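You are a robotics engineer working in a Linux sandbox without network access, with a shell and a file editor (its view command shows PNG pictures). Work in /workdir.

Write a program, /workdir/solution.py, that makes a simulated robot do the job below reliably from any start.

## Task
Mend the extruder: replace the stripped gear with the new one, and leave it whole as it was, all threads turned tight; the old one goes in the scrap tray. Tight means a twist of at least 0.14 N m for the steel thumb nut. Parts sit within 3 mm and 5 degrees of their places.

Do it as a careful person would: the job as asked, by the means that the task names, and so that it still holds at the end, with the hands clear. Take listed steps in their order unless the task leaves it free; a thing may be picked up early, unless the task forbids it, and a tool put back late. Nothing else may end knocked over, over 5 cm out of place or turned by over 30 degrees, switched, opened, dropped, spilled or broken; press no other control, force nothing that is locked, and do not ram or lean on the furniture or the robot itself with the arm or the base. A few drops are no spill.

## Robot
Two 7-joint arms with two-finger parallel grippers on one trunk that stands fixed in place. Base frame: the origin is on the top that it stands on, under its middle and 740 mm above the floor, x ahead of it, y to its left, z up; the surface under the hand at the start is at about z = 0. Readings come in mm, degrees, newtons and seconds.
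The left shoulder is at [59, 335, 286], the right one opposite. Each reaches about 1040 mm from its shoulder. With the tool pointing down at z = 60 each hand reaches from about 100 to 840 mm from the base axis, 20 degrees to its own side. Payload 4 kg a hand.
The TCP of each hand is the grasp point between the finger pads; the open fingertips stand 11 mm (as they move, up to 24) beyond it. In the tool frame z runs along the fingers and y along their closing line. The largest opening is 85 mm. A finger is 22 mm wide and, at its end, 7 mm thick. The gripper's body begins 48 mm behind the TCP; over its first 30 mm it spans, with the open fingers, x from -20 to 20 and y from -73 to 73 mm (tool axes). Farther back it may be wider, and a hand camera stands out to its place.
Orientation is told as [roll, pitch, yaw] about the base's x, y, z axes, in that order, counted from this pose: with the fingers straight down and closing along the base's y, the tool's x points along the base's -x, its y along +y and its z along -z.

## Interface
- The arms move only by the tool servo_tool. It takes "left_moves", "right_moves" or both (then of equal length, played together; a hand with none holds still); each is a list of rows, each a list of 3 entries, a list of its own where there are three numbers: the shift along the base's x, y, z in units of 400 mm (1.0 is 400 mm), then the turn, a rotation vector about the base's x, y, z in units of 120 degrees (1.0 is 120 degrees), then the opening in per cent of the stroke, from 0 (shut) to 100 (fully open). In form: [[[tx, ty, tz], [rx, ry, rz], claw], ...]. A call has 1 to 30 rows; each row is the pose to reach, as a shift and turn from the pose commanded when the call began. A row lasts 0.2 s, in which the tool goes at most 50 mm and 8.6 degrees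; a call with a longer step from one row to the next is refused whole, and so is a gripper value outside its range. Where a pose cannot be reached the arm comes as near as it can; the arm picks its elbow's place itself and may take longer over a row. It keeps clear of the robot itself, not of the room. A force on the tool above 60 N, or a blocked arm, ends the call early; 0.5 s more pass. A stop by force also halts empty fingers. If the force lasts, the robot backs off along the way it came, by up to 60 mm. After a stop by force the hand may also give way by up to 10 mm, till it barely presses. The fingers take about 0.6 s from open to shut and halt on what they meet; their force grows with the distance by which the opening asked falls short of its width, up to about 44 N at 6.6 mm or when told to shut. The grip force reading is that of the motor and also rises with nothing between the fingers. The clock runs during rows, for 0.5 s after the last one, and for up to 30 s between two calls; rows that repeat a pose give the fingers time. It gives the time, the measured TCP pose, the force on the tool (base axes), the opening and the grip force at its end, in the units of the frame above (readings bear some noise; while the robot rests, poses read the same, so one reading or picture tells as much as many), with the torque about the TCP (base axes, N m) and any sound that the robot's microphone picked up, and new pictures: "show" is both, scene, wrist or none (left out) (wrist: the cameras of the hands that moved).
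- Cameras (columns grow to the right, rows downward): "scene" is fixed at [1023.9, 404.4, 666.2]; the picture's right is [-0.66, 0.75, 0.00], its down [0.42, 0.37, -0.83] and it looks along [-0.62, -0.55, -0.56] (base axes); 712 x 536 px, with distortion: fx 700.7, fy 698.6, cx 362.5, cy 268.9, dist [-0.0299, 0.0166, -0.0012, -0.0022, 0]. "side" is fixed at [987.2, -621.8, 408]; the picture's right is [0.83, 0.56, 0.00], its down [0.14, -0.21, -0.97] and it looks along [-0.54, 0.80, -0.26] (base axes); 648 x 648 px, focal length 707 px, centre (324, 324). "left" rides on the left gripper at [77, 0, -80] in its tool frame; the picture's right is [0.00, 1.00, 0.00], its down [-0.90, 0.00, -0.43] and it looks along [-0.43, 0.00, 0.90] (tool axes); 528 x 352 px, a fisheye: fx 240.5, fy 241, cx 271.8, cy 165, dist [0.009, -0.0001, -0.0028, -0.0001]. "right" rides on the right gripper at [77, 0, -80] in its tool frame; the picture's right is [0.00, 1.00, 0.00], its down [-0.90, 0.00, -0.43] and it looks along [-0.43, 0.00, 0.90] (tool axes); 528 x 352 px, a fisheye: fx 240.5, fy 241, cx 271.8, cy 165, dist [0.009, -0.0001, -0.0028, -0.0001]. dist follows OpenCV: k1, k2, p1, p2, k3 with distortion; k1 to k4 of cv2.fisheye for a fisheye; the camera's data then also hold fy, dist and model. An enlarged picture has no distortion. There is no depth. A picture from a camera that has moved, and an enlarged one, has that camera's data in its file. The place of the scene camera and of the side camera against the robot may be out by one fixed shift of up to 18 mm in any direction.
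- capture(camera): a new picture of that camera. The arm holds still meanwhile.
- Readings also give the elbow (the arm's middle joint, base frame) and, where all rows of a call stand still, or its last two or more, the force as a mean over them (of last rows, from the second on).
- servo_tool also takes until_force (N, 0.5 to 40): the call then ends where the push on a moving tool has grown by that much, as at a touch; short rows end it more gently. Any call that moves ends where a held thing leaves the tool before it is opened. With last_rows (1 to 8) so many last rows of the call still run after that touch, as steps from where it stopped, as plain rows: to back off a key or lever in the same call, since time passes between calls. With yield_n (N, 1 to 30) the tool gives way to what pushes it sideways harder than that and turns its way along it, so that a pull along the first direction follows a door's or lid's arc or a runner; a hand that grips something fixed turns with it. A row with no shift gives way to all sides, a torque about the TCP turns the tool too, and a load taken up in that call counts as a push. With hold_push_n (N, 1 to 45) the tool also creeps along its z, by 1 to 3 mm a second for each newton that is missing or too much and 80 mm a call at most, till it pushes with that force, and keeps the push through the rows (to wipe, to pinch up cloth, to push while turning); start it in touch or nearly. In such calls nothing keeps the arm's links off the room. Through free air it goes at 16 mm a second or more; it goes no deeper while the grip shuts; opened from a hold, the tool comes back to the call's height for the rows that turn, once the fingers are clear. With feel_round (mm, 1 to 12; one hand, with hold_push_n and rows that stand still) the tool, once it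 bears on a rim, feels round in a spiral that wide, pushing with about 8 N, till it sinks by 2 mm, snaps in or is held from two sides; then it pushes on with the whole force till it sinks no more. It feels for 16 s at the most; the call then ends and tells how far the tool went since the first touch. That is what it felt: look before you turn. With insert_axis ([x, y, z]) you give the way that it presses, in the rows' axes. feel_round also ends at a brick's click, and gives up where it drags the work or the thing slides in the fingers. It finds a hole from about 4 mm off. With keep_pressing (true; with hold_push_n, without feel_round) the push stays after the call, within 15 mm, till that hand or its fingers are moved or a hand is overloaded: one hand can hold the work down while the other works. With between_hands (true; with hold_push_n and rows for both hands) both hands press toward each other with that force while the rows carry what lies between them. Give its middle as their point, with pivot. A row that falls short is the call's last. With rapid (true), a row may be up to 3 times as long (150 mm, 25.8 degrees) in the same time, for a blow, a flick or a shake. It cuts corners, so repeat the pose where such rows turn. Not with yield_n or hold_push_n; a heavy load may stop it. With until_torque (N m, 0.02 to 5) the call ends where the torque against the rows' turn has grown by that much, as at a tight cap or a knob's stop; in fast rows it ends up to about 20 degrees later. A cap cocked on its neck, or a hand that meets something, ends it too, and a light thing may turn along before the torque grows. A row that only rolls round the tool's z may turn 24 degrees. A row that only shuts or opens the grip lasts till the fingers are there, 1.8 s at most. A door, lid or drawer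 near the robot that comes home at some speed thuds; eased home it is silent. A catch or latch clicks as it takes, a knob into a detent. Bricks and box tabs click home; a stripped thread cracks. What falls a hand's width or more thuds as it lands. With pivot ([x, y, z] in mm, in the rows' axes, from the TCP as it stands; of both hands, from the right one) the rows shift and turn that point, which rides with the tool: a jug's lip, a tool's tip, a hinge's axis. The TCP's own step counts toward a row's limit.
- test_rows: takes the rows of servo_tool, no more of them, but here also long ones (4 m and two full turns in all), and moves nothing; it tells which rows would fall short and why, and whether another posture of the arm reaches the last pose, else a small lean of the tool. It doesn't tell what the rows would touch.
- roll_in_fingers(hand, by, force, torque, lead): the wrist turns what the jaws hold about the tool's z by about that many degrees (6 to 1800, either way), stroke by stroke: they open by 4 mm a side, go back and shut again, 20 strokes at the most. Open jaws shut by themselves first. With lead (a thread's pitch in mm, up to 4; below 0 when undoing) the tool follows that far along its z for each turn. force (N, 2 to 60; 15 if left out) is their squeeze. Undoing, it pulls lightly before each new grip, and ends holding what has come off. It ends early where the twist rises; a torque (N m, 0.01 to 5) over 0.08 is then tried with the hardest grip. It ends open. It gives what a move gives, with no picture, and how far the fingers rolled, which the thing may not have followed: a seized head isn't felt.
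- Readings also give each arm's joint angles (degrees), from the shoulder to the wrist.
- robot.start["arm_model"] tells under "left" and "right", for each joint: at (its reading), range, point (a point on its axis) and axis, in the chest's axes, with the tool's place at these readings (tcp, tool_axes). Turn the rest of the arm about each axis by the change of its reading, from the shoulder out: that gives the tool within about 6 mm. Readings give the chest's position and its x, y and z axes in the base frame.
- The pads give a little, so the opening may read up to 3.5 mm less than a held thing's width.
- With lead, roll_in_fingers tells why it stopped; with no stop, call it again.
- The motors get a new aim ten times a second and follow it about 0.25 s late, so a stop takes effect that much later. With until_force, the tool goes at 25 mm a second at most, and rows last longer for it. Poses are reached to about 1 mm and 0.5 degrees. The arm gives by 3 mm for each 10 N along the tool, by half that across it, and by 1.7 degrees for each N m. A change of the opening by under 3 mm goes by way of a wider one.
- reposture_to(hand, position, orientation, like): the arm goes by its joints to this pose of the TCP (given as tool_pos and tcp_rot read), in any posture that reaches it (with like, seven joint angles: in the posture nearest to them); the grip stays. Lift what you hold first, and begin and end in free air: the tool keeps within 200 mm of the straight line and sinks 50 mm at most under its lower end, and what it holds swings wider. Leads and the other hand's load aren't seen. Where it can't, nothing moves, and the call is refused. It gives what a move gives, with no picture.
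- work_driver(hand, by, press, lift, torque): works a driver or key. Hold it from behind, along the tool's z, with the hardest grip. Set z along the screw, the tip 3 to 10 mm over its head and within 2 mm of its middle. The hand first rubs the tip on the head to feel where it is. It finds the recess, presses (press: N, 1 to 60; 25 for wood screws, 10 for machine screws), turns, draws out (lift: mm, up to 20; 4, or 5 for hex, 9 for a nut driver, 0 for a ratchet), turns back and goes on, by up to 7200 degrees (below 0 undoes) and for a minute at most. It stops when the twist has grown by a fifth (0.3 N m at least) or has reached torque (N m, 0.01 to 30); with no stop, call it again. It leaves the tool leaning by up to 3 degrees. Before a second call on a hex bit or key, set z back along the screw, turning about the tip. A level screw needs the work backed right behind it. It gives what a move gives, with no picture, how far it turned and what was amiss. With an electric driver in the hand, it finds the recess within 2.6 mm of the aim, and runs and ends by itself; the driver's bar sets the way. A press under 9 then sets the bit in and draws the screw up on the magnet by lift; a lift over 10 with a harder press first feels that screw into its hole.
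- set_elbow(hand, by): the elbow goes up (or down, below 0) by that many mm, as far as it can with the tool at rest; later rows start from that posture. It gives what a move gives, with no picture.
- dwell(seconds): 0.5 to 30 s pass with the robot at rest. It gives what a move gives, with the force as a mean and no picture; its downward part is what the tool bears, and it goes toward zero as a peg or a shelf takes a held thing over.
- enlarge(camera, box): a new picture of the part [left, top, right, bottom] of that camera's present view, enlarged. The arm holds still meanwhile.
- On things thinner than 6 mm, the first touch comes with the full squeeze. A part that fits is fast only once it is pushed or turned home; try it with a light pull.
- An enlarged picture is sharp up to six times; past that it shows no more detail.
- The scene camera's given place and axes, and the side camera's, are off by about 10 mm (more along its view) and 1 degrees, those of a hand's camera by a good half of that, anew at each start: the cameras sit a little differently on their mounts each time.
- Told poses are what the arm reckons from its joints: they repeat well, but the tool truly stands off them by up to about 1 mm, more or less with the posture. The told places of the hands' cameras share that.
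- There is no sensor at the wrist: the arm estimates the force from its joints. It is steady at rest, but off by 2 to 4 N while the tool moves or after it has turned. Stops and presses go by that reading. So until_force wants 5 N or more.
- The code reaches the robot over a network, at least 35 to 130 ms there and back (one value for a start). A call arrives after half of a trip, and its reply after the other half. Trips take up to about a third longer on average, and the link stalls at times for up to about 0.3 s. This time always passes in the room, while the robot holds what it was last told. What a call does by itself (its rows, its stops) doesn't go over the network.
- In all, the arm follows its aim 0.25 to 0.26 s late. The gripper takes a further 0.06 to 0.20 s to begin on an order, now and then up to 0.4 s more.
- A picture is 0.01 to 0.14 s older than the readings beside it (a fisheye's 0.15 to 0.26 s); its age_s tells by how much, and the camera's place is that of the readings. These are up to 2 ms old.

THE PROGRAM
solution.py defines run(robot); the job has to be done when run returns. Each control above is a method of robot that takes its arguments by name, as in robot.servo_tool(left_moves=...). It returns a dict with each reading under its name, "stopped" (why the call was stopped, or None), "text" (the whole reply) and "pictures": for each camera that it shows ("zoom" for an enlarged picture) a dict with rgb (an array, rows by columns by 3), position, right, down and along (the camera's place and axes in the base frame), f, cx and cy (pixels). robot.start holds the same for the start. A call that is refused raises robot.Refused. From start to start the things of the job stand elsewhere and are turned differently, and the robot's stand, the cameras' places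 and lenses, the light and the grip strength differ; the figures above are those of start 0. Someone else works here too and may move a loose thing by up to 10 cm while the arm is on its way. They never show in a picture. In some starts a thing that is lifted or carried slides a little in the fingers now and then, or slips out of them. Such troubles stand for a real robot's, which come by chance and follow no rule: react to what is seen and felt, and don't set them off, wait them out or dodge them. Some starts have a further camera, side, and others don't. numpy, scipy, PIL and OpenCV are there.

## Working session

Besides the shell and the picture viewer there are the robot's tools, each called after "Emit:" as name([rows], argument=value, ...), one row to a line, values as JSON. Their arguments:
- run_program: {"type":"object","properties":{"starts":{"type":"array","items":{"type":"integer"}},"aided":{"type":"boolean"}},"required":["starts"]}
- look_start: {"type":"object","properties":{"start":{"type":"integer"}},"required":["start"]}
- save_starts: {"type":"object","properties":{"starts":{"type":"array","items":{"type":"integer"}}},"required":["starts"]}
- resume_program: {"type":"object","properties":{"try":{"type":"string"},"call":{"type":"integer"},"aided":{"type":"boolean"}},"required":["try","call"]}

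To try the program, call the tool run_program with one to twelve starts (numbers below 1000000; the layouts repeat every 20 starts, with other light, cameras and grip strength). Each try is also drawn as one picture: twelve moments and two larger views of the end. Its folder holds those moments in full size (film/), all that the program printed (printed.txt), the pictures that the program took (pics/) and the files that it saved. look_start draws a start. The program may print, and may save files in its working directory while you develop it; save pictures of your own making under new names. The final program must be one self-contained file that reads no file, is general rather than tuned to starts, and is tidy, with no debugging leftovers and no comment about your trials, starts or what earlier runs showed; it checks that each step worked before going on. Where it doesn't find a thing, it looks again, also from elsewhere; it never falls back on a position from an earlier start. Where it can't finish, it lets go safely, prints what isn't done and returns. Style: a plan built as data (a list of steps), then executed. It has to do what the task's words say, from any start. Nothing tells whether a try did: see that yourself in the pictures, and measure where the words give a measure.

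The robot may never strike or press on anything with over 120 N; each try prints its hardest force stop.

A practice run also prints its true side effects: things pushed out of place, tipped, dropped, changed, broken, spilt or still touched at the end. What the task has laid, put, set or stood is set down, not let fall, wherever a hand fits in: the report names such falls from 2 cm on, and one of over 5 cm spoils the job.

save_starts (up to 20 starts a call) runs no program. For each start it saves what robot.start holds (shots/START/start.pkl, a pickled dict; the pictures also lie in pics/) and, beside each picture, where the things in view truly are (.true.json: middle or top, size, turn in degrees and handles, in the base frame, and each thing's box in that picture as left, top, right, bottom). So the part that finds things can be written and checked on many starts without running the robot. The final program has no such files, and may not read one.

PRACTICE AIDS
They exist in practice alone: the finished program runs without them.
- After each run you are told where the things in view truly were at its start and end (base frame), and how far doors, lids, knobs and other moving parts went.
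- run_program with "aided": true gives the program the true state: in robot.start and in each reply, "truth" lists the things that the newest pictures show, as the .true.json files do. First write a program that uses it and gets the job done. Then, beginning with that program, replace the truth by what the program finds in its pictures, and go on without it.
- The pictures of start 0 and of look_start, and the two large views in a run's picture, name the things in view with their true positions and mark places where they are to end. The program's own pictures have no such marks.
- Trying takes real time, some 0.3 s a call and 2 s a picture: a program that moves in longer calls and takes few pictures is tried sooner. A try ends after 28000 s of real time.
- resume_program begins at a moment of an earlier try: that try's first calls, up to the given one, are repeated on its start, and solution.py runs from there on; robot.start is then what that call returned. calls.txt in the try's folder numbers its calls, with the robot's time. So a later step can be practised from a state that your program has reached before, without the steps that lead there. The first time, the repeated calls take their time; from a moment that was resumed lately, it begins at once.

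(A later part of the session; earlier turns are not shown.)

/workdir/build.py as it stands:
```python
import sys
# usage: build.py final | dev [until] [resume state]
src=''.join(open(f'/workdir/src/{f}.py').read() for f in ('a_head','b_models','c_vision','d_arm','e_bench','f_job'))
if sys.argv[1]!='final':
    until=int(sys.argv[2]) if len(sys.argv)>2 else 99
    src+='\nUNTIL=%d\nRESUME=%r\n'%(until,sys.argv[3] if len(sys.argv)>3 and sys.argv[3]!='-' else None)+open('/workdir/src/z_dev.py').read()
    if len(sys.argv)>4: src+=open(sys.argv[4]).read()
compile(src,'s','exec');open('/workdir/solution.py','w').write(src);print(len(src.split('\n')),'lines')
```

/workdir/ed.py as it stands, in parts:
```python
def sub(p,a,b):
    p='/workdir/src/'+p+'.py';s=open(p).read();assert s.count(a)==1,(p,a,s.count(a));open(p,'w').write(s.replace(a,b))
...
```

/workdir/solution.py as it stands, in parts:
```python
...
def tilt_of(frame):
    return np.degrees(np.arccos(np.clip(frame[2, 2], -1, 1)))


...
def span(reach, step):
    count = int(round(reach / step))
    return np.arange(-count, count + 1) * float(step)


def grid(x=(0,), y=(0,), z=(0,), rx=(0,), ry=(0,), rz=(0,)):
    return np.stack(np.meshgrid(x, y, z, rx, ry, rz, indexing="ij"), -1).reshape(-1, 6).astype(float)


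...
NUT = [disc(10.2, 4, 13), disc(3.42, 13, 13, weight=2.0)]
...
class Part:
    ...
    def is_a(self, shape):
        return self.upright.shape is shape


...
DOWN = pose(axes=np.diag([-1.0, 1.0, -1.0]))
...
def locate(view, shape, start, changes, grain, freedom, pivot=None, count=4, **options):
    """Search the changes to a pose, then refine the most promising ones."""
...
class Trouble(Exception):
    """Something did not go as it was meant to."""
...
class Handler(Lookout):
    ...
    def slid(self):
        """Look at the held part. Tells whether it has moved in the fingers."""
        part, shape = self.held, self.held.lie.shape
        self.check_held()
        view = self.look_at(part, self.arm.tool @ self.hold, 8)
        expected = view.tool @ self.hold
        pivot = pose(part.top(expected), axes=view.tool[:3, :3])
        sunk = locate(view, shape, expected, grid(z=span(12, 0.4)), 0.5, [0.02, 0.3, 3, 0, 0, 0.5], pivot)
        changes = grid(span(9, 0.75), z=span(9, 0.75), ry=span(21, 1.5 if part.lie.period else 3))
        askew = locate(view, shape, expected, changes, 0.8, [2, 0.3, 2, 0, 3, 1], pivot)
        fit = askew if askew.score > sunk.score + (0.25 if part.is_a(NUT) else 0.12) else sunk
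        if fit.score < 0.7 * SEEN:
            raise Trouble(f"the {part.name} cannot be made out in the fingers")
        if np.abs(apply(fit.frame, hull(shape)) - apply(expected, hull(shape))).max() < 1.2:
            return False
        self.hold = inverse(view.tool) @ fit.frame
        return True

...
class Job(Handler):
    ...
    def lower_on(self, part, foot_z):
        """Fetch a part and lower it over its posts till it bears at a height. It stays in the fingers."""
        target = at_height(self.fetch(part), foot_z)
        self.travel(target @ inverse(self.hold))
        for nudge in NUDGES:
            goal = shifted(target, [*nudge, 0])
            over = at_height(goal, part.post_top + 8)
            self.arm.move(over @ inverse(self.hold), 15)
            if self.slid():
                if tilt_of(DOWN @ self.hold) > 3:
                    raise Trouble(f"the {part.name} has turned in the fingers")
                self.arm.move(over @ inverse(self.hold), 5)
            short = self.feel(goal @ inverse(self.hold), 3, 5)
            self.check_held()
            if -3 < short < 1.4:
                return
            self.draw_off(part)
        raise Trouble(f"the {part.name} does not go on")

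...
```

```bash
cd /workdir && cat src/c_vision.py src/d_arm.py; cat t24.py
```

```text
# ---------------------------------------------------------------- the hand's build

DOWN = pose(axes=np.diag([-1.0, 1.0, -1.0]))
TOLD_MOUNT = pose([77, 0, -80], axes=turn([0, -25.49, 0]) @ turn([0, 0, 90]))
STROKE = 85.0
WRIST = 309.5
ARM_LENGTH = 715.0
YAW_LOW, YAW_HIGH = -310.0, 25.0    # a hand's yaws are those of the right hand, and mirrored for the left one
WORK_YAW = -90.0


def fingertip(opening):
    """How far the fingertips stand beyond the TCP."""
    return float(np.interp(opening, [0, 22, 42, 52, 65, 75, 85], [24.2, 24.0, 22.6, 21.2, 18.4, 15.3, 11.0]))


def finger_shape(opening):
    """What hides things from the hand's camera."""
    tip = fingertip(opening)
    shape = [Prism(20, 73, 1, -110, tip - 47)]
    for side in (-1, 1):
        shape += [Prism(11.4, 3.8, 0.1, tip - 50, tip - 2, y=side * (opening / 2 + 3.4)),
                  Prism(9, 6.5, 0.1, tip - 50, tip - 6, y=side * (opening / 2 + 7)),
                  Prism(14, 16, 0.1, tip - 60, tip - 32, y=side * (opening / 2 + 16))]
    return shape


def hand_points(opening):
    """Points on the fingers, the gripper's body and the camera, in the tool frame."""
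    return hull(finger_shape(opening)[1:] + [Prism(20, 73, 1, -78, -48), Prism(40, 25, 1, -105, -62, x=60)])


# ---------------------------------------------------------------- seeing

def told_tool(picture):
    """The tool's pose as the data of a hand camera's picture tell it."""
    axes = Rotation.from_matrix(np.c_[picture["right"], picture["down"], picture["along"]]).as_matrix()
    return pose(picture["position"], axes=axes) @ inverse(TOLD_MOUNT)


def sample(image, pixels):
    return cv2.remap(image, np.ascontiguousarray(pixels, np.float32), None, cv2.INTER_LINEAR)


def doubled(tangents):
    """The doubled angle of the normals to 2-D tangents, as unit vectors."""
    x, y = tangents[..., 0], tangents[..., 1]
    size = x * x + y * y + 1e-12
    return np.stack([(y * y - x * x) / size, -2 * x * y / size], -1)


class View:
    """A picture without distortion, with the pose of its camera."""

    def __init__(self, picture, tool, mount=TOLD_MOUNT, fingers=()):
        self.rgb = np.asarray(picture["rgb"], np.float32)
        self.focal = float(picture["f"])
        self.centre = np.array([picture["cx"] - 0.5, picture["cy"] - 0.5], np.float32)
        self.tool = tool
        self.camera = tool @ mount
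        self.fingers = fingers
        self.fields = {}

    def pixels(self, local):
        return local[..., :2] / np.maximum(local[..., 2:], 1) * self.focal + self.centre

    def project(self, frame, points):
        return self.pixels(apply(inverse(self.camera) @ frame, points))

    def scale(self, frame):
        """Pixels to a millimetre at a pose."""
        return self.focal / max((inverse(self.camera) @ frame)[2, 3], 50.0)

    def reduced(self, factor):
        """The same view with pixels so many times as large."""
        size = int(len(self.rgb) / max(factor, 1))
        cx, cy = (self.centre + 0.5) * size / len(self.rgb)
        picture = dict(rgb=cv2.resize(self.rgb, (size, size), interpolation=cv2.INTER_AREA),
                       f=self.focal * size / len(self.rgb), cx=cx, cy=cy)
        return View(picture, self.tool, inverse(self.tool) @ self.camera, self.fingers)

    def field(self, blur):
        """Edge directions as doubled angles, with the edges' strength in units of the picture's grain."""
        level = max(0, int(round(2 * np.log2(blur))))
        if level not in self.fields:
            blur = 2 ** (level / 2)
            smooth = cv2.GaussianBlur(self.rgb, (0, 0), blur)
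            gx, gy = (cv2.Sobel(smooth, cv2.CV_32F, dx, 1 - dx, scale=blur / 8) for dx in (1, 0))
            tensor = np.dstack([(gx * gx - gy * gy).sum(2), 2 * (gx * gy).sum(2)])
            size = np.linalg.norm(tensor, axis=2, keepdims=True)
            grain = float(np.clip(8 * np.median(size), 8, 40))
            self.fields[level] = tensor / grain, tensor / (size + grain)
        return self.fields[level]

    def edges(self, shape, frame, fine=True, around=(), everywhere=False):
        """Points, tangents and weights of the shape's edges that can be seen from here."""
        eye = (inverse(frame) @ self.camera)[:3, 3]
        parts = [prism.edges(eye, fine) for prism in shape]
        points, tangents = (np.vstack(column) for column in zip(*parts))
        weights = np.concatenate([np.full(len(part[0]), prism.weight * (0.4 if prism.teeth and fine else 1))
                                  for prism, part in zip(shape, parts)])
        rays = points[:, None] + unit(eye - points)[:, None] * np.r_[0.6, 1.5:110:2][:, None]
        blockers = [(shape, rays)]
        seen = weights > 0
        if not everywhere:
            blockers += [(solid, apply(inverse(place) @ frame, rays))
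                         for solid, place in [(self.fingers, self.tool), *around]]
            pixels = self.project(frame, points)
            seen &= ((pixels > 3) & (pixels < np.array(self.rgb.shape[1::-1]) - 4)).all(1)
        for solid, local in blockers:
            for prism in solid:
                if prism.high > prism.low:
                    seen &= prism.distance(local).min(1) > -0.15
        return points[seen], tangents[seen], weights[seen]

    def match(self, edges, frames, blur, least=0.0):
        """How well the picture's edges run along the model's, from -1 to 1, for each of many poses."""
        points, tangents, weights = (np.float32(column) for column in edges)
        if len(points) < 8:
            return np.zeros(len(frames))
        directions = self.field(blur)[1]
        scores = []
        for chunk in np.array_split(np.float32(inverse(self.camera) @ frames), len(frames) // 2000 + 1):
            axes = chunk[:, :3, :3].transpose(0, 2, 1)
            local = points @ axes + chunk[:, None, :3, 3]
            pixels = self.pixels(local)
            wanted = doubled(self.pixels(local + tangents @ axes) - pixels)
            scores.append(np.einsum("mnk,mnk->mn", sample(directions, pixels), wanted) @ weights)
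        return np.concatenate(scores) / max(weights.sum(), least)

    def trace(self, edges, frame, reach):
        """For each model point, the picture's edge within reach across it: pixel, normal and trust."""
        points, tangents, weights = edges
        scale = self.scale(frame)
        pixels = self.project(frame, points)
        along = unit(self.project(frame, points + 0.1 * tangents) - pixels)
        normals = np.c_[along[:, 1], -along[:, 0]]
        width = max(reach * scale, 1.5)
        offsets = span(width + 1, 1)
        strength = self.field(max(1.0, 0.15 * scale, width / 6))[0]
        profile = sample(strength, pixels[:, None] + normals[:, None] * offsets[:, None])
        profile = np.sqrt(np.maximum((profile * doubled(along)[:, None]).sum(2), 0))
        before, middle, after = profile[:, :-2], profile[:, 1:-1], profile[:, 2:]
        merit = np.where((middle >= before) & (middle > after), middle / (middle + 3), 0)
        best = (merit * np.exp(-(offsets[1:-1] / width) ** 2)).argmax(1)
        before, middle, after, merit = (a[np.arange(len(best)), best] for a in (before, middle, after, merit))
        between = np.clip(0.5 * (before - after) / np.minimum(before - 2 * middle + after, -1e-6), -0.5, 0.5)
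        trust = weights * (merit > 0) * middle ** 2 / (middle ** 2 + 1)
        return pixels + normals * (offsets[best + 1] + between)[:, None], normals, trust

    def colours(self, frame, points):
        """Red, green and blue at some points."""
        return sample(self.rgb, self.project(frame, points)[None])[0].T


@dataclass
class Fit:
    frame: np.ndarray
    score: float
    lie: Lie = None


def refine(views, shape, start, freedom, reaches=(1.5, 0.8, 0.4, 0.3), pivot=None, fine=True, around=()):
    """Fit a pose to the edges near it. freedom tells how far each of its six values is likely to be out."""
    pivot = pose(apply(start, [0, 0, top_of(shape)])) if pivot is None else pivot
    freedom = np.asarray(freedom, float)
    free = np.flatnonzero(freedom)
    seen = [(view, view.edges(shape, start, fine, around)) for view in views]
    seen = [(view, edges) for view, edges in seen if len(edges[0]) >= 12]
    if not seen:
        return Fit(start, 0.0)
    change = np.zeros(6)
    for reach in reaches:
        frames = varied(start, change + np.vstack([np.zeros(6), 0.01 * np.eye(6)[free]]), pivot)
        rows, trusts = [], []
        for view, edges in seen:
            found, normals, trust = view.trace(edges, frames[0], reach)
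            rows.append(np.stack([((view.project(frame, edges[0]) - found) * normals).sum(1) for frame in frames], 1)
                        / view.scale(start))
            trusts.append(trust)
        rows, trust = np.vstack(rows), np.concatenate(trusts)
        errors, slopes = rows[:, 0], (rows[:, 1:] - rows[:, :1]) / 0.01
        prior = (0.3 / freedom[free]) ** 2
        step = np.zeros(len(free))
        for _ in range(6):
            weighted = slopes.T * (trust / (1 + ((errors + slopes @ step) / (0.4 * reach)) ** 2))
            step = -np.linalg.solve(weighted @ slopes + np.diag(prior), weighted @ errors + prior * change[free])
        change[free] += step
    frame = varied(start, change, pivot)
    least = 0.4 * views[0].edges(shape, frame, fine, everywhere=True)[2].sum()
    scores = [view.match(edges, frame[None], max(1.0, 0.2 * view.scale(frame)), least)[0] for view, edges in seen]
    return Fit(frame, float(np.mean(scores)))


def best_poses(view, shape, start, changes, grain, count, pivot=None, **options):
    """The most promising distinct poses among changes to a pose, judged on edges blurred to grain."""
    pivot = pose(apply(start, [0, 0, top_of(shape)])) if pivot is None else pivot
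    edges = view.edges(shape, start, **options)
    limit = int(np.clip(4e6 / len(changes), 50, 250))
    if len(edges[0]) > limit:
        keep = np.linspace(0, len(edges[0]) - 1, limit).astype(int)
        edges = [column[keep] for column in edges]
    frames = varied(start, changes, pivot)
    scores = view.match(edges, frames, max(1.0, 0.5 * grain * view.scale(start)))
    lever = np.r_[1, 1, 1, np.full(3, np.radians(shape[0].half_y))]
    fits = []
    while len(fits) < count and scores.max() > -1:
        best = scores.argmax()
        fits.append(Fit(frames[best], float(scores[best])))
        scores[np.linalg.norm((changes - changes[best]) * lever, axis=1) < 2.5 * grain] = -1
    return fits


def best_fit(fits):
    return max(fits, key=lambda fit: fit.score)


def locate(view, shape, start, changes, grain, freedom, pivot=None, count=4, **options):
    """Search the changes to a pose, then refine the most promising ones."""
    fits = best_poses(view, shape, start, changes, grain, count, pivot, **options)
    reaches = (1.2 * grain, 0.7 * grain, min(0.5, 0.5 * grain), 0.3)
    axes = np.eye(3) if pivot is None else pivot[:3, :3]
    return best_fit([refine([view], shape, fit.frame, freedom, reaches,
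                            pose(apply(fit.frame, [0, 0, top_of(shape)]), axes=axes), **options) for fit in fits])


def calibrate(views, labels, mount):
    """The camera's mount and the cover's pose that agree best with the label as each view shows it."""
    traces = []
    for view, label in zip(views, labels):
        edges = view.edges(LABEL, label)
        traces.append((edges[0], *view.trace(edges, label, 0.3)))

    def unpack(values):
        return (TOLD_MOUNT @ pose(values[:3], axes=turn(values[3:6])),
                pose([values[6], values[7], COVER_Z], values[8]))

    def errors(values):
        trial, cover = unpack(values)
        rows = [values[:3] / 6, values[3:6] / 0.5]
        for view, (points, found, normals, trust) in zip(views, traces):
            pixels = view.pixels(apply(inverse(view.tool @ trial) @ cover, points))
            rows.append(((pixels - found) * normals).sum(1) * np.sqrt(trust) / view.scale(cover) / 0.5)
        return np.concatenate(rows)

    offset = inverse(TOLD_MOUNT) @ mount
    first = np.r_[offset[:3, 3], turn_vector(offset), labels[0][:2, 3], yaw_of(labels[0])]
    result = least_squares(errors, first, loss="soft_l1")
    return (*unpack(result.x), 0.5 * float(np.sqrt(np.mean(result.fun[6:] ** 2))))


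# ---------------------------------------------------------------- the arm

class Trouble(Exception):
    """Something did not go as it was meant to."""


STILL = (np.zeros(3), np.zeros(3))
USUAL_POSTURE = [0, 15, 0, 90, 0, 75, 90]
HIGH_Z = 285.0      # the hand clears everything on the table at this height,
CRUISE_Z = 112.0    # and everything on the board at this one


class Arm:
    """One arm with its gripper and its camera."""

    def __init__(self, robot, hand):
        self.robot, self.hand = robot, hand
        self.mirror = -1 if hand == "left" else 1
        self.clockwise, self.anticlockwise = (YAW_LOW, YAW_HIGH)[::self.mirror]
        self.shoulder = np.add(robot.start["chest position"], robot.start["arm_model"][hand]["point"][1])
        self.lens = robot.start["pictures"][hand]
        self.mount = TOLD_MOUNT
        self.picture_offset = np.zeros(3)
        self.claw = STROKE
        self.read(robot.dwell(seconds=0.5))
        self.aim = self.tool

    def read(self, reply):
        axes = Rotation.from_euler("xyz", reply[self.hand + "_tcp_rot"], degrees=True).as_matrix()
        self.tool = pose(reply[self.hand + "_tool_pos"], axes=axes) @ DOWN
        self.opening = reply[self.hand + "_opening"]
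        self.joints = reply[self.hand + "_joint angles"]
        return reply

    def pose_at(self, place, yaw, lean=(0, 0, 0)):
        return pose(place, axes=turn(lean) @ turn([0, 0, yaw * self.mirror])) @ DOWN

    def yaw_and_lean(self, tool):
        """The inverse of pose_at, with the yaw in the wrist's range."""
        up = -tool[:3, 2]
        lean = unit(np.cross([0, 0, 1], up)) * np.degrees(np.arccos(np.clip(up[2], -1, 1)))
        middle = (YAW_LOW + YAW_HIGH) / 2
        return middle + wrap(yaw_of(turn(lean).T @ tool[:3, :3]) * self.mirror - middle), lean

    def yaw(self):
        """The hand's yaw, with the whole turns that its last joint has made."""
        about = self.joints[-1] - 140
        return about + wrap(self.yaw_and_lean(self.aim)[0] - about)

    def play(self, steps, **options):
        """Play (shift, turn) rows. Tells why they were stopped, if they were."""
        rows = [[(shift / 400).tolist(), (vector / 120).tolist(), 100 * self.claw / STROKE] for shift, vector in steps]
        stopped = self.read(self.robot.servo_tool(**{self.hand + "_moves": rows}, **options))["stopped"]
        shift, vector = steps[-1]
        self.aim = self.tool if stopped else pose(self.aim[:3, 3] + shift, axes=turn(vector) @ self.aim[:3, :3])
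        return stopped

    def slide(self, goal, pace, **options):
        """Go straight to a pose by so many mm a row, and come to rest."""
        while True:
            shift, vector = goal[:3, 3] - self.aim[:3, 3], turn_vector(goal @ inverse(self.aim))
            count = int(max(np.linalg.norm(shift) / pace, np.linalg.norm(vector) / 8.3)) + 1
            steps = [(shift * row / count, vector * row / count) for row in range(1, min(count, 28) + 1)]
            stopped = self.play(steps + steps[-1:] * 2, **options)
            if stopped or count <= 28:
                return stopped

    def roll_to(self, yaw, rise=0.0, claw=None):
        """Set the fingers, if asked to, and then turn about the tool's own axis."""
        first = [] if claw in (None, self.claw) else [STILL]
        self.claw = self.claw if claw is None else claw
        up, angle = -self.aim[:3, 2], (yaw - self.yaw()) * self.mirror
        shares = np.linspace(0, 1, int(abs(angle) / 23.95) + 2)[1:]
        return self.play(first + [(up * rise * share, up * angle * share) for share in shares])

    def grip(self, opening):
        self.claw = opening
        self.play([STILL])

    def twist(self, **options):
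        """Roll what is between the fingers. Tells what came of it."""
        reply = self.read(self.robot.roll_in_fingers(hand=self.hand, **options))
        self.aim = self.tool
        return reply["text"]

    def miss(self, goal):
        return np.linalg.norm(self.tool[:3, 3] - goal[:3, 3])

    def move(self, goal, pace=40.0):
        """Go to a pose through free air."""
        yaw = self.yaw_and_lean(goal)[0]
        stopped = self.roll_to(yaw) if abs(yaw - self.yaw()) > 50 else None
        stopped = stopped or self.slide(goal, pace)
        if not stopped and self.miss(goal) > 2:
            self.aim = self.tool
            stopped = self.slide(goal, pace)
        if stopped or self.miss(goal) > 5:
            self.aim = self.tool
            raise Trouble(f"a move was cut short ({stopped or 'out of reach'})")
        drift = np.r_[self.tool[:3, 3] - goal[:3, 3], turn_vector(self.tool @ inverse(goal))]
        self.aim = varied(goal, 0.4 * drift, pose(goal[:3, 3]))

    def strive(self, goal):
        """Go through free air as near to a pose as the arm gets."""
        self.slide(goal, 40)
        self.aim = self.tool

    def withdraw(self, place):
        """Go up and over to a high place, and take up the usual posture there if the arm is far from it."""
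        goal = self.pose_at(place, WORK_YAW)
        self.strive(at_height(self.aim, max(self.aim[2, 3], HIGH_Z)))
        self.strive(goal)
        twisted = self.claw > 0 and np.abs(self.joints[:5:2]).max() > 60
        if twisted or tilt_of(self.tool @ DOWN) > 5:
            with contextlib.suppress(self.robot.Refused):
                self.read(self.robot.reposture_to(hand=self.hand, position=goal[:3, 3].tolist(), like=USUAL_POSTURE,
                                                  orientation=[0, 0, WORK_YAW * self.mirror]))
            self.aim = self.tool

    def stow(self):
        self.withdraw([330, -430 * self.mirror, 380])

    def reaches(self, tool):
        return np.linalg.norm(apply(tool, [0, 0, -WRIST]) - self.shoulder) <= ARM_LENGTH

    def leaned(self, tool, angle, about):
        """The pose with the wrist leaned toward the shoulder, about a point."""
        axis = unit(np.cross([0, 0, 1], self.shoulder - about))
        return varied(tool, np.r_[0, 0, 0, axis * angle], pose(about))

    def look(self, points, margin):
        """An enlarged view of the points, with a margin round them."""
        local = apply(inverse(self.tool @ self.mount), points)
        angles = np.arctan2(np.linalg.norm(local[:, :2], axis=1), local[:, 2])
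        pixels = unit(local[:, :2]) * angles[:, None] * self.lens["f"] + [self.lens["cx"], self.lens["cy"]]
        size = np.array(self.lens["rgb"].shape[1::-1])
        half = np.ptp(pixels, axis=0).max() / 2 + margin * self.lens["f"] / np.linalg.norm(local.mean(0))
        half = int(np.clip(half, 44, size.min() // 2))
        middle = np.clip((pixels.min(0) + pixels.max(0)) / 2, half, size - half).astype(int)
        box = [*(middle - half).tolist(), *(middle + half).tolist()]
        picture = self.robot.enlarge(camera=self.hand, box=box)["pictures"]["zoom"]
        return View(picture, shifted(told_tool(picture), self.picture_offset), self.mount, finger_shape(self.opening))


from dv import *
import re,collections
R=collections.defaultdict(list)
for run in sorted(glob.glob('runs/03[0128]_*')):
    W=None
    for l in open(run+'/log.txt'):
        m=re.match(r'\s+(steady|SLID) (\d+) ',l)
        if not m: continue
        W=W or views(run[5:]);d=W[int(m[2])];v=mk(d);b=bench(d);p=b.held;g=v.tool@b.hold;sh=p.lie.shape
        pivot=pose(p.top(g),axes=v.tool[:3,:3])
        sunk=locate(v,sh,g,grid(z=span(12,.4)),.5,[.02,.3,3,0,0,.5],pivot)
        free=locate(v,sh,g,grid(span(9,.5),z=span(9,.5)),.6,[2,.3,2,0,0,.5],pivot)
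        e=[((inverse(v.tool)@f.frame)-b.hold)[[0,2],3] for f in (sunk,free)]
        if m[1]=='SLID': print(run,p.name,*e,'%.2f %.2f'%(sunk.score,free.score))
        else: R[p.name.split()[-1]].append([e[0][1],*e[1],sunk.score,free.score-sunk.score])
for k,r in R.items():
    r=np.array(r);print(k,len(r),'mean',r.mean(0),'std',r.std(0),'\n  min',r.min(0),'max',r.max(0))
```

```bash
cd /workdir && cat > e.py <<'EOF'
from ed import *
sub('e_bench','''        changes = grid(span(9, 0.75), z=span(9, 0.75), ry=span(21, 1.5 if part.lie.period else 3))
''','''        aside = locate(view, shape, expected, grid(span(9, 0.5), z=span(9, 0.5)), 0.6, [2, 0.3, 2, 0, 0, 0.5], pivot)
        changes = grid(span(9, 0.75), z=span(9, 0.75), ry=span(21, 1.5 if part.lie.period else 3))
''')
sub('e_bench','''        fit = askew if askew.score > sunk.score + (0.25 if part.is_a(NUT) else 0.12) else sunk
''','''        handicaps = [(sunk, 0), (aside, 0.06), (askew, 0.25 if part.is_a(NUT) else 0.12)]
        fit, _ = max(handicaps, key=lambda pair: pair[0].score - pair[1])
''')
sub('f_job','''                if tilt_of(DOWN @ self.hold) > 3:
                    raise Trouble(f"the {part.name} has turned in the fingers")
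''','''                if part.is_a(NUT) or tilt_of(DOWN @ self.hold) > 3:
                    raise Trouble(f"the {part.name} no longer sits square in the fingers")
''')
EOF
cat ed.py; python e.py && diff -r src src_v3; python build.py final; python lint.py; cp solution.py final_v4.py; md5sum solution.py
```

```text
def sub(p,a,b):
    p='/workdir/src/'+p+'.py';s=open(p).read();assert s.count(a)==1,(p,a,s.count(a));open(p,'w').write(s.replace(a,b))
def between(p,a,b,new):
    p='/workdir/src/'+p+'.py';s=open(p).read();i=s.index(a);j=s.index(b,i+1) if b else len(s);open(p,'w').write(s[:i]+new+s[j:])
diff -r src/e_bench.py src_v3/e_bench.py
372d371
<         aside = locate(view, shape, expected, grid(span(9, 0.5), z=span(9, 0.5)), 0.6, [2, 0.3, 2, 0, 0, 0.5], pivot)
375,376c374
<         handicaps = [(sunk, 0), (aside, 0.06), (askew, 0.25 if part.is_a(NUT) else 0.12)]
<         fit, _ = max(handicaps, key=lambda pair: pair[0].score - pair[1])
---
>         fit = askew if askew.score > sunk.score + (0.25 if part.is_a(NUT) else 0.12) else sunk
diff -r src/f_job.py src_v3/f_job.py
181,182c181,182
<                 if part.is_a(NUT) or tilt_of(DOWN @ self.hold) > 3:
<                     raise Trouble(f"the {part.name} no longer sits square in the fingers")
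---
>                 if tilt_of(DOWN @ self.hold) > 3:
>                     raise Trouble(f"the {part.name} has turned in the fingers")
1511 lines
unused def run
[] []
0a8069543e915f44a8f1155e057ddc26  solution.py
```

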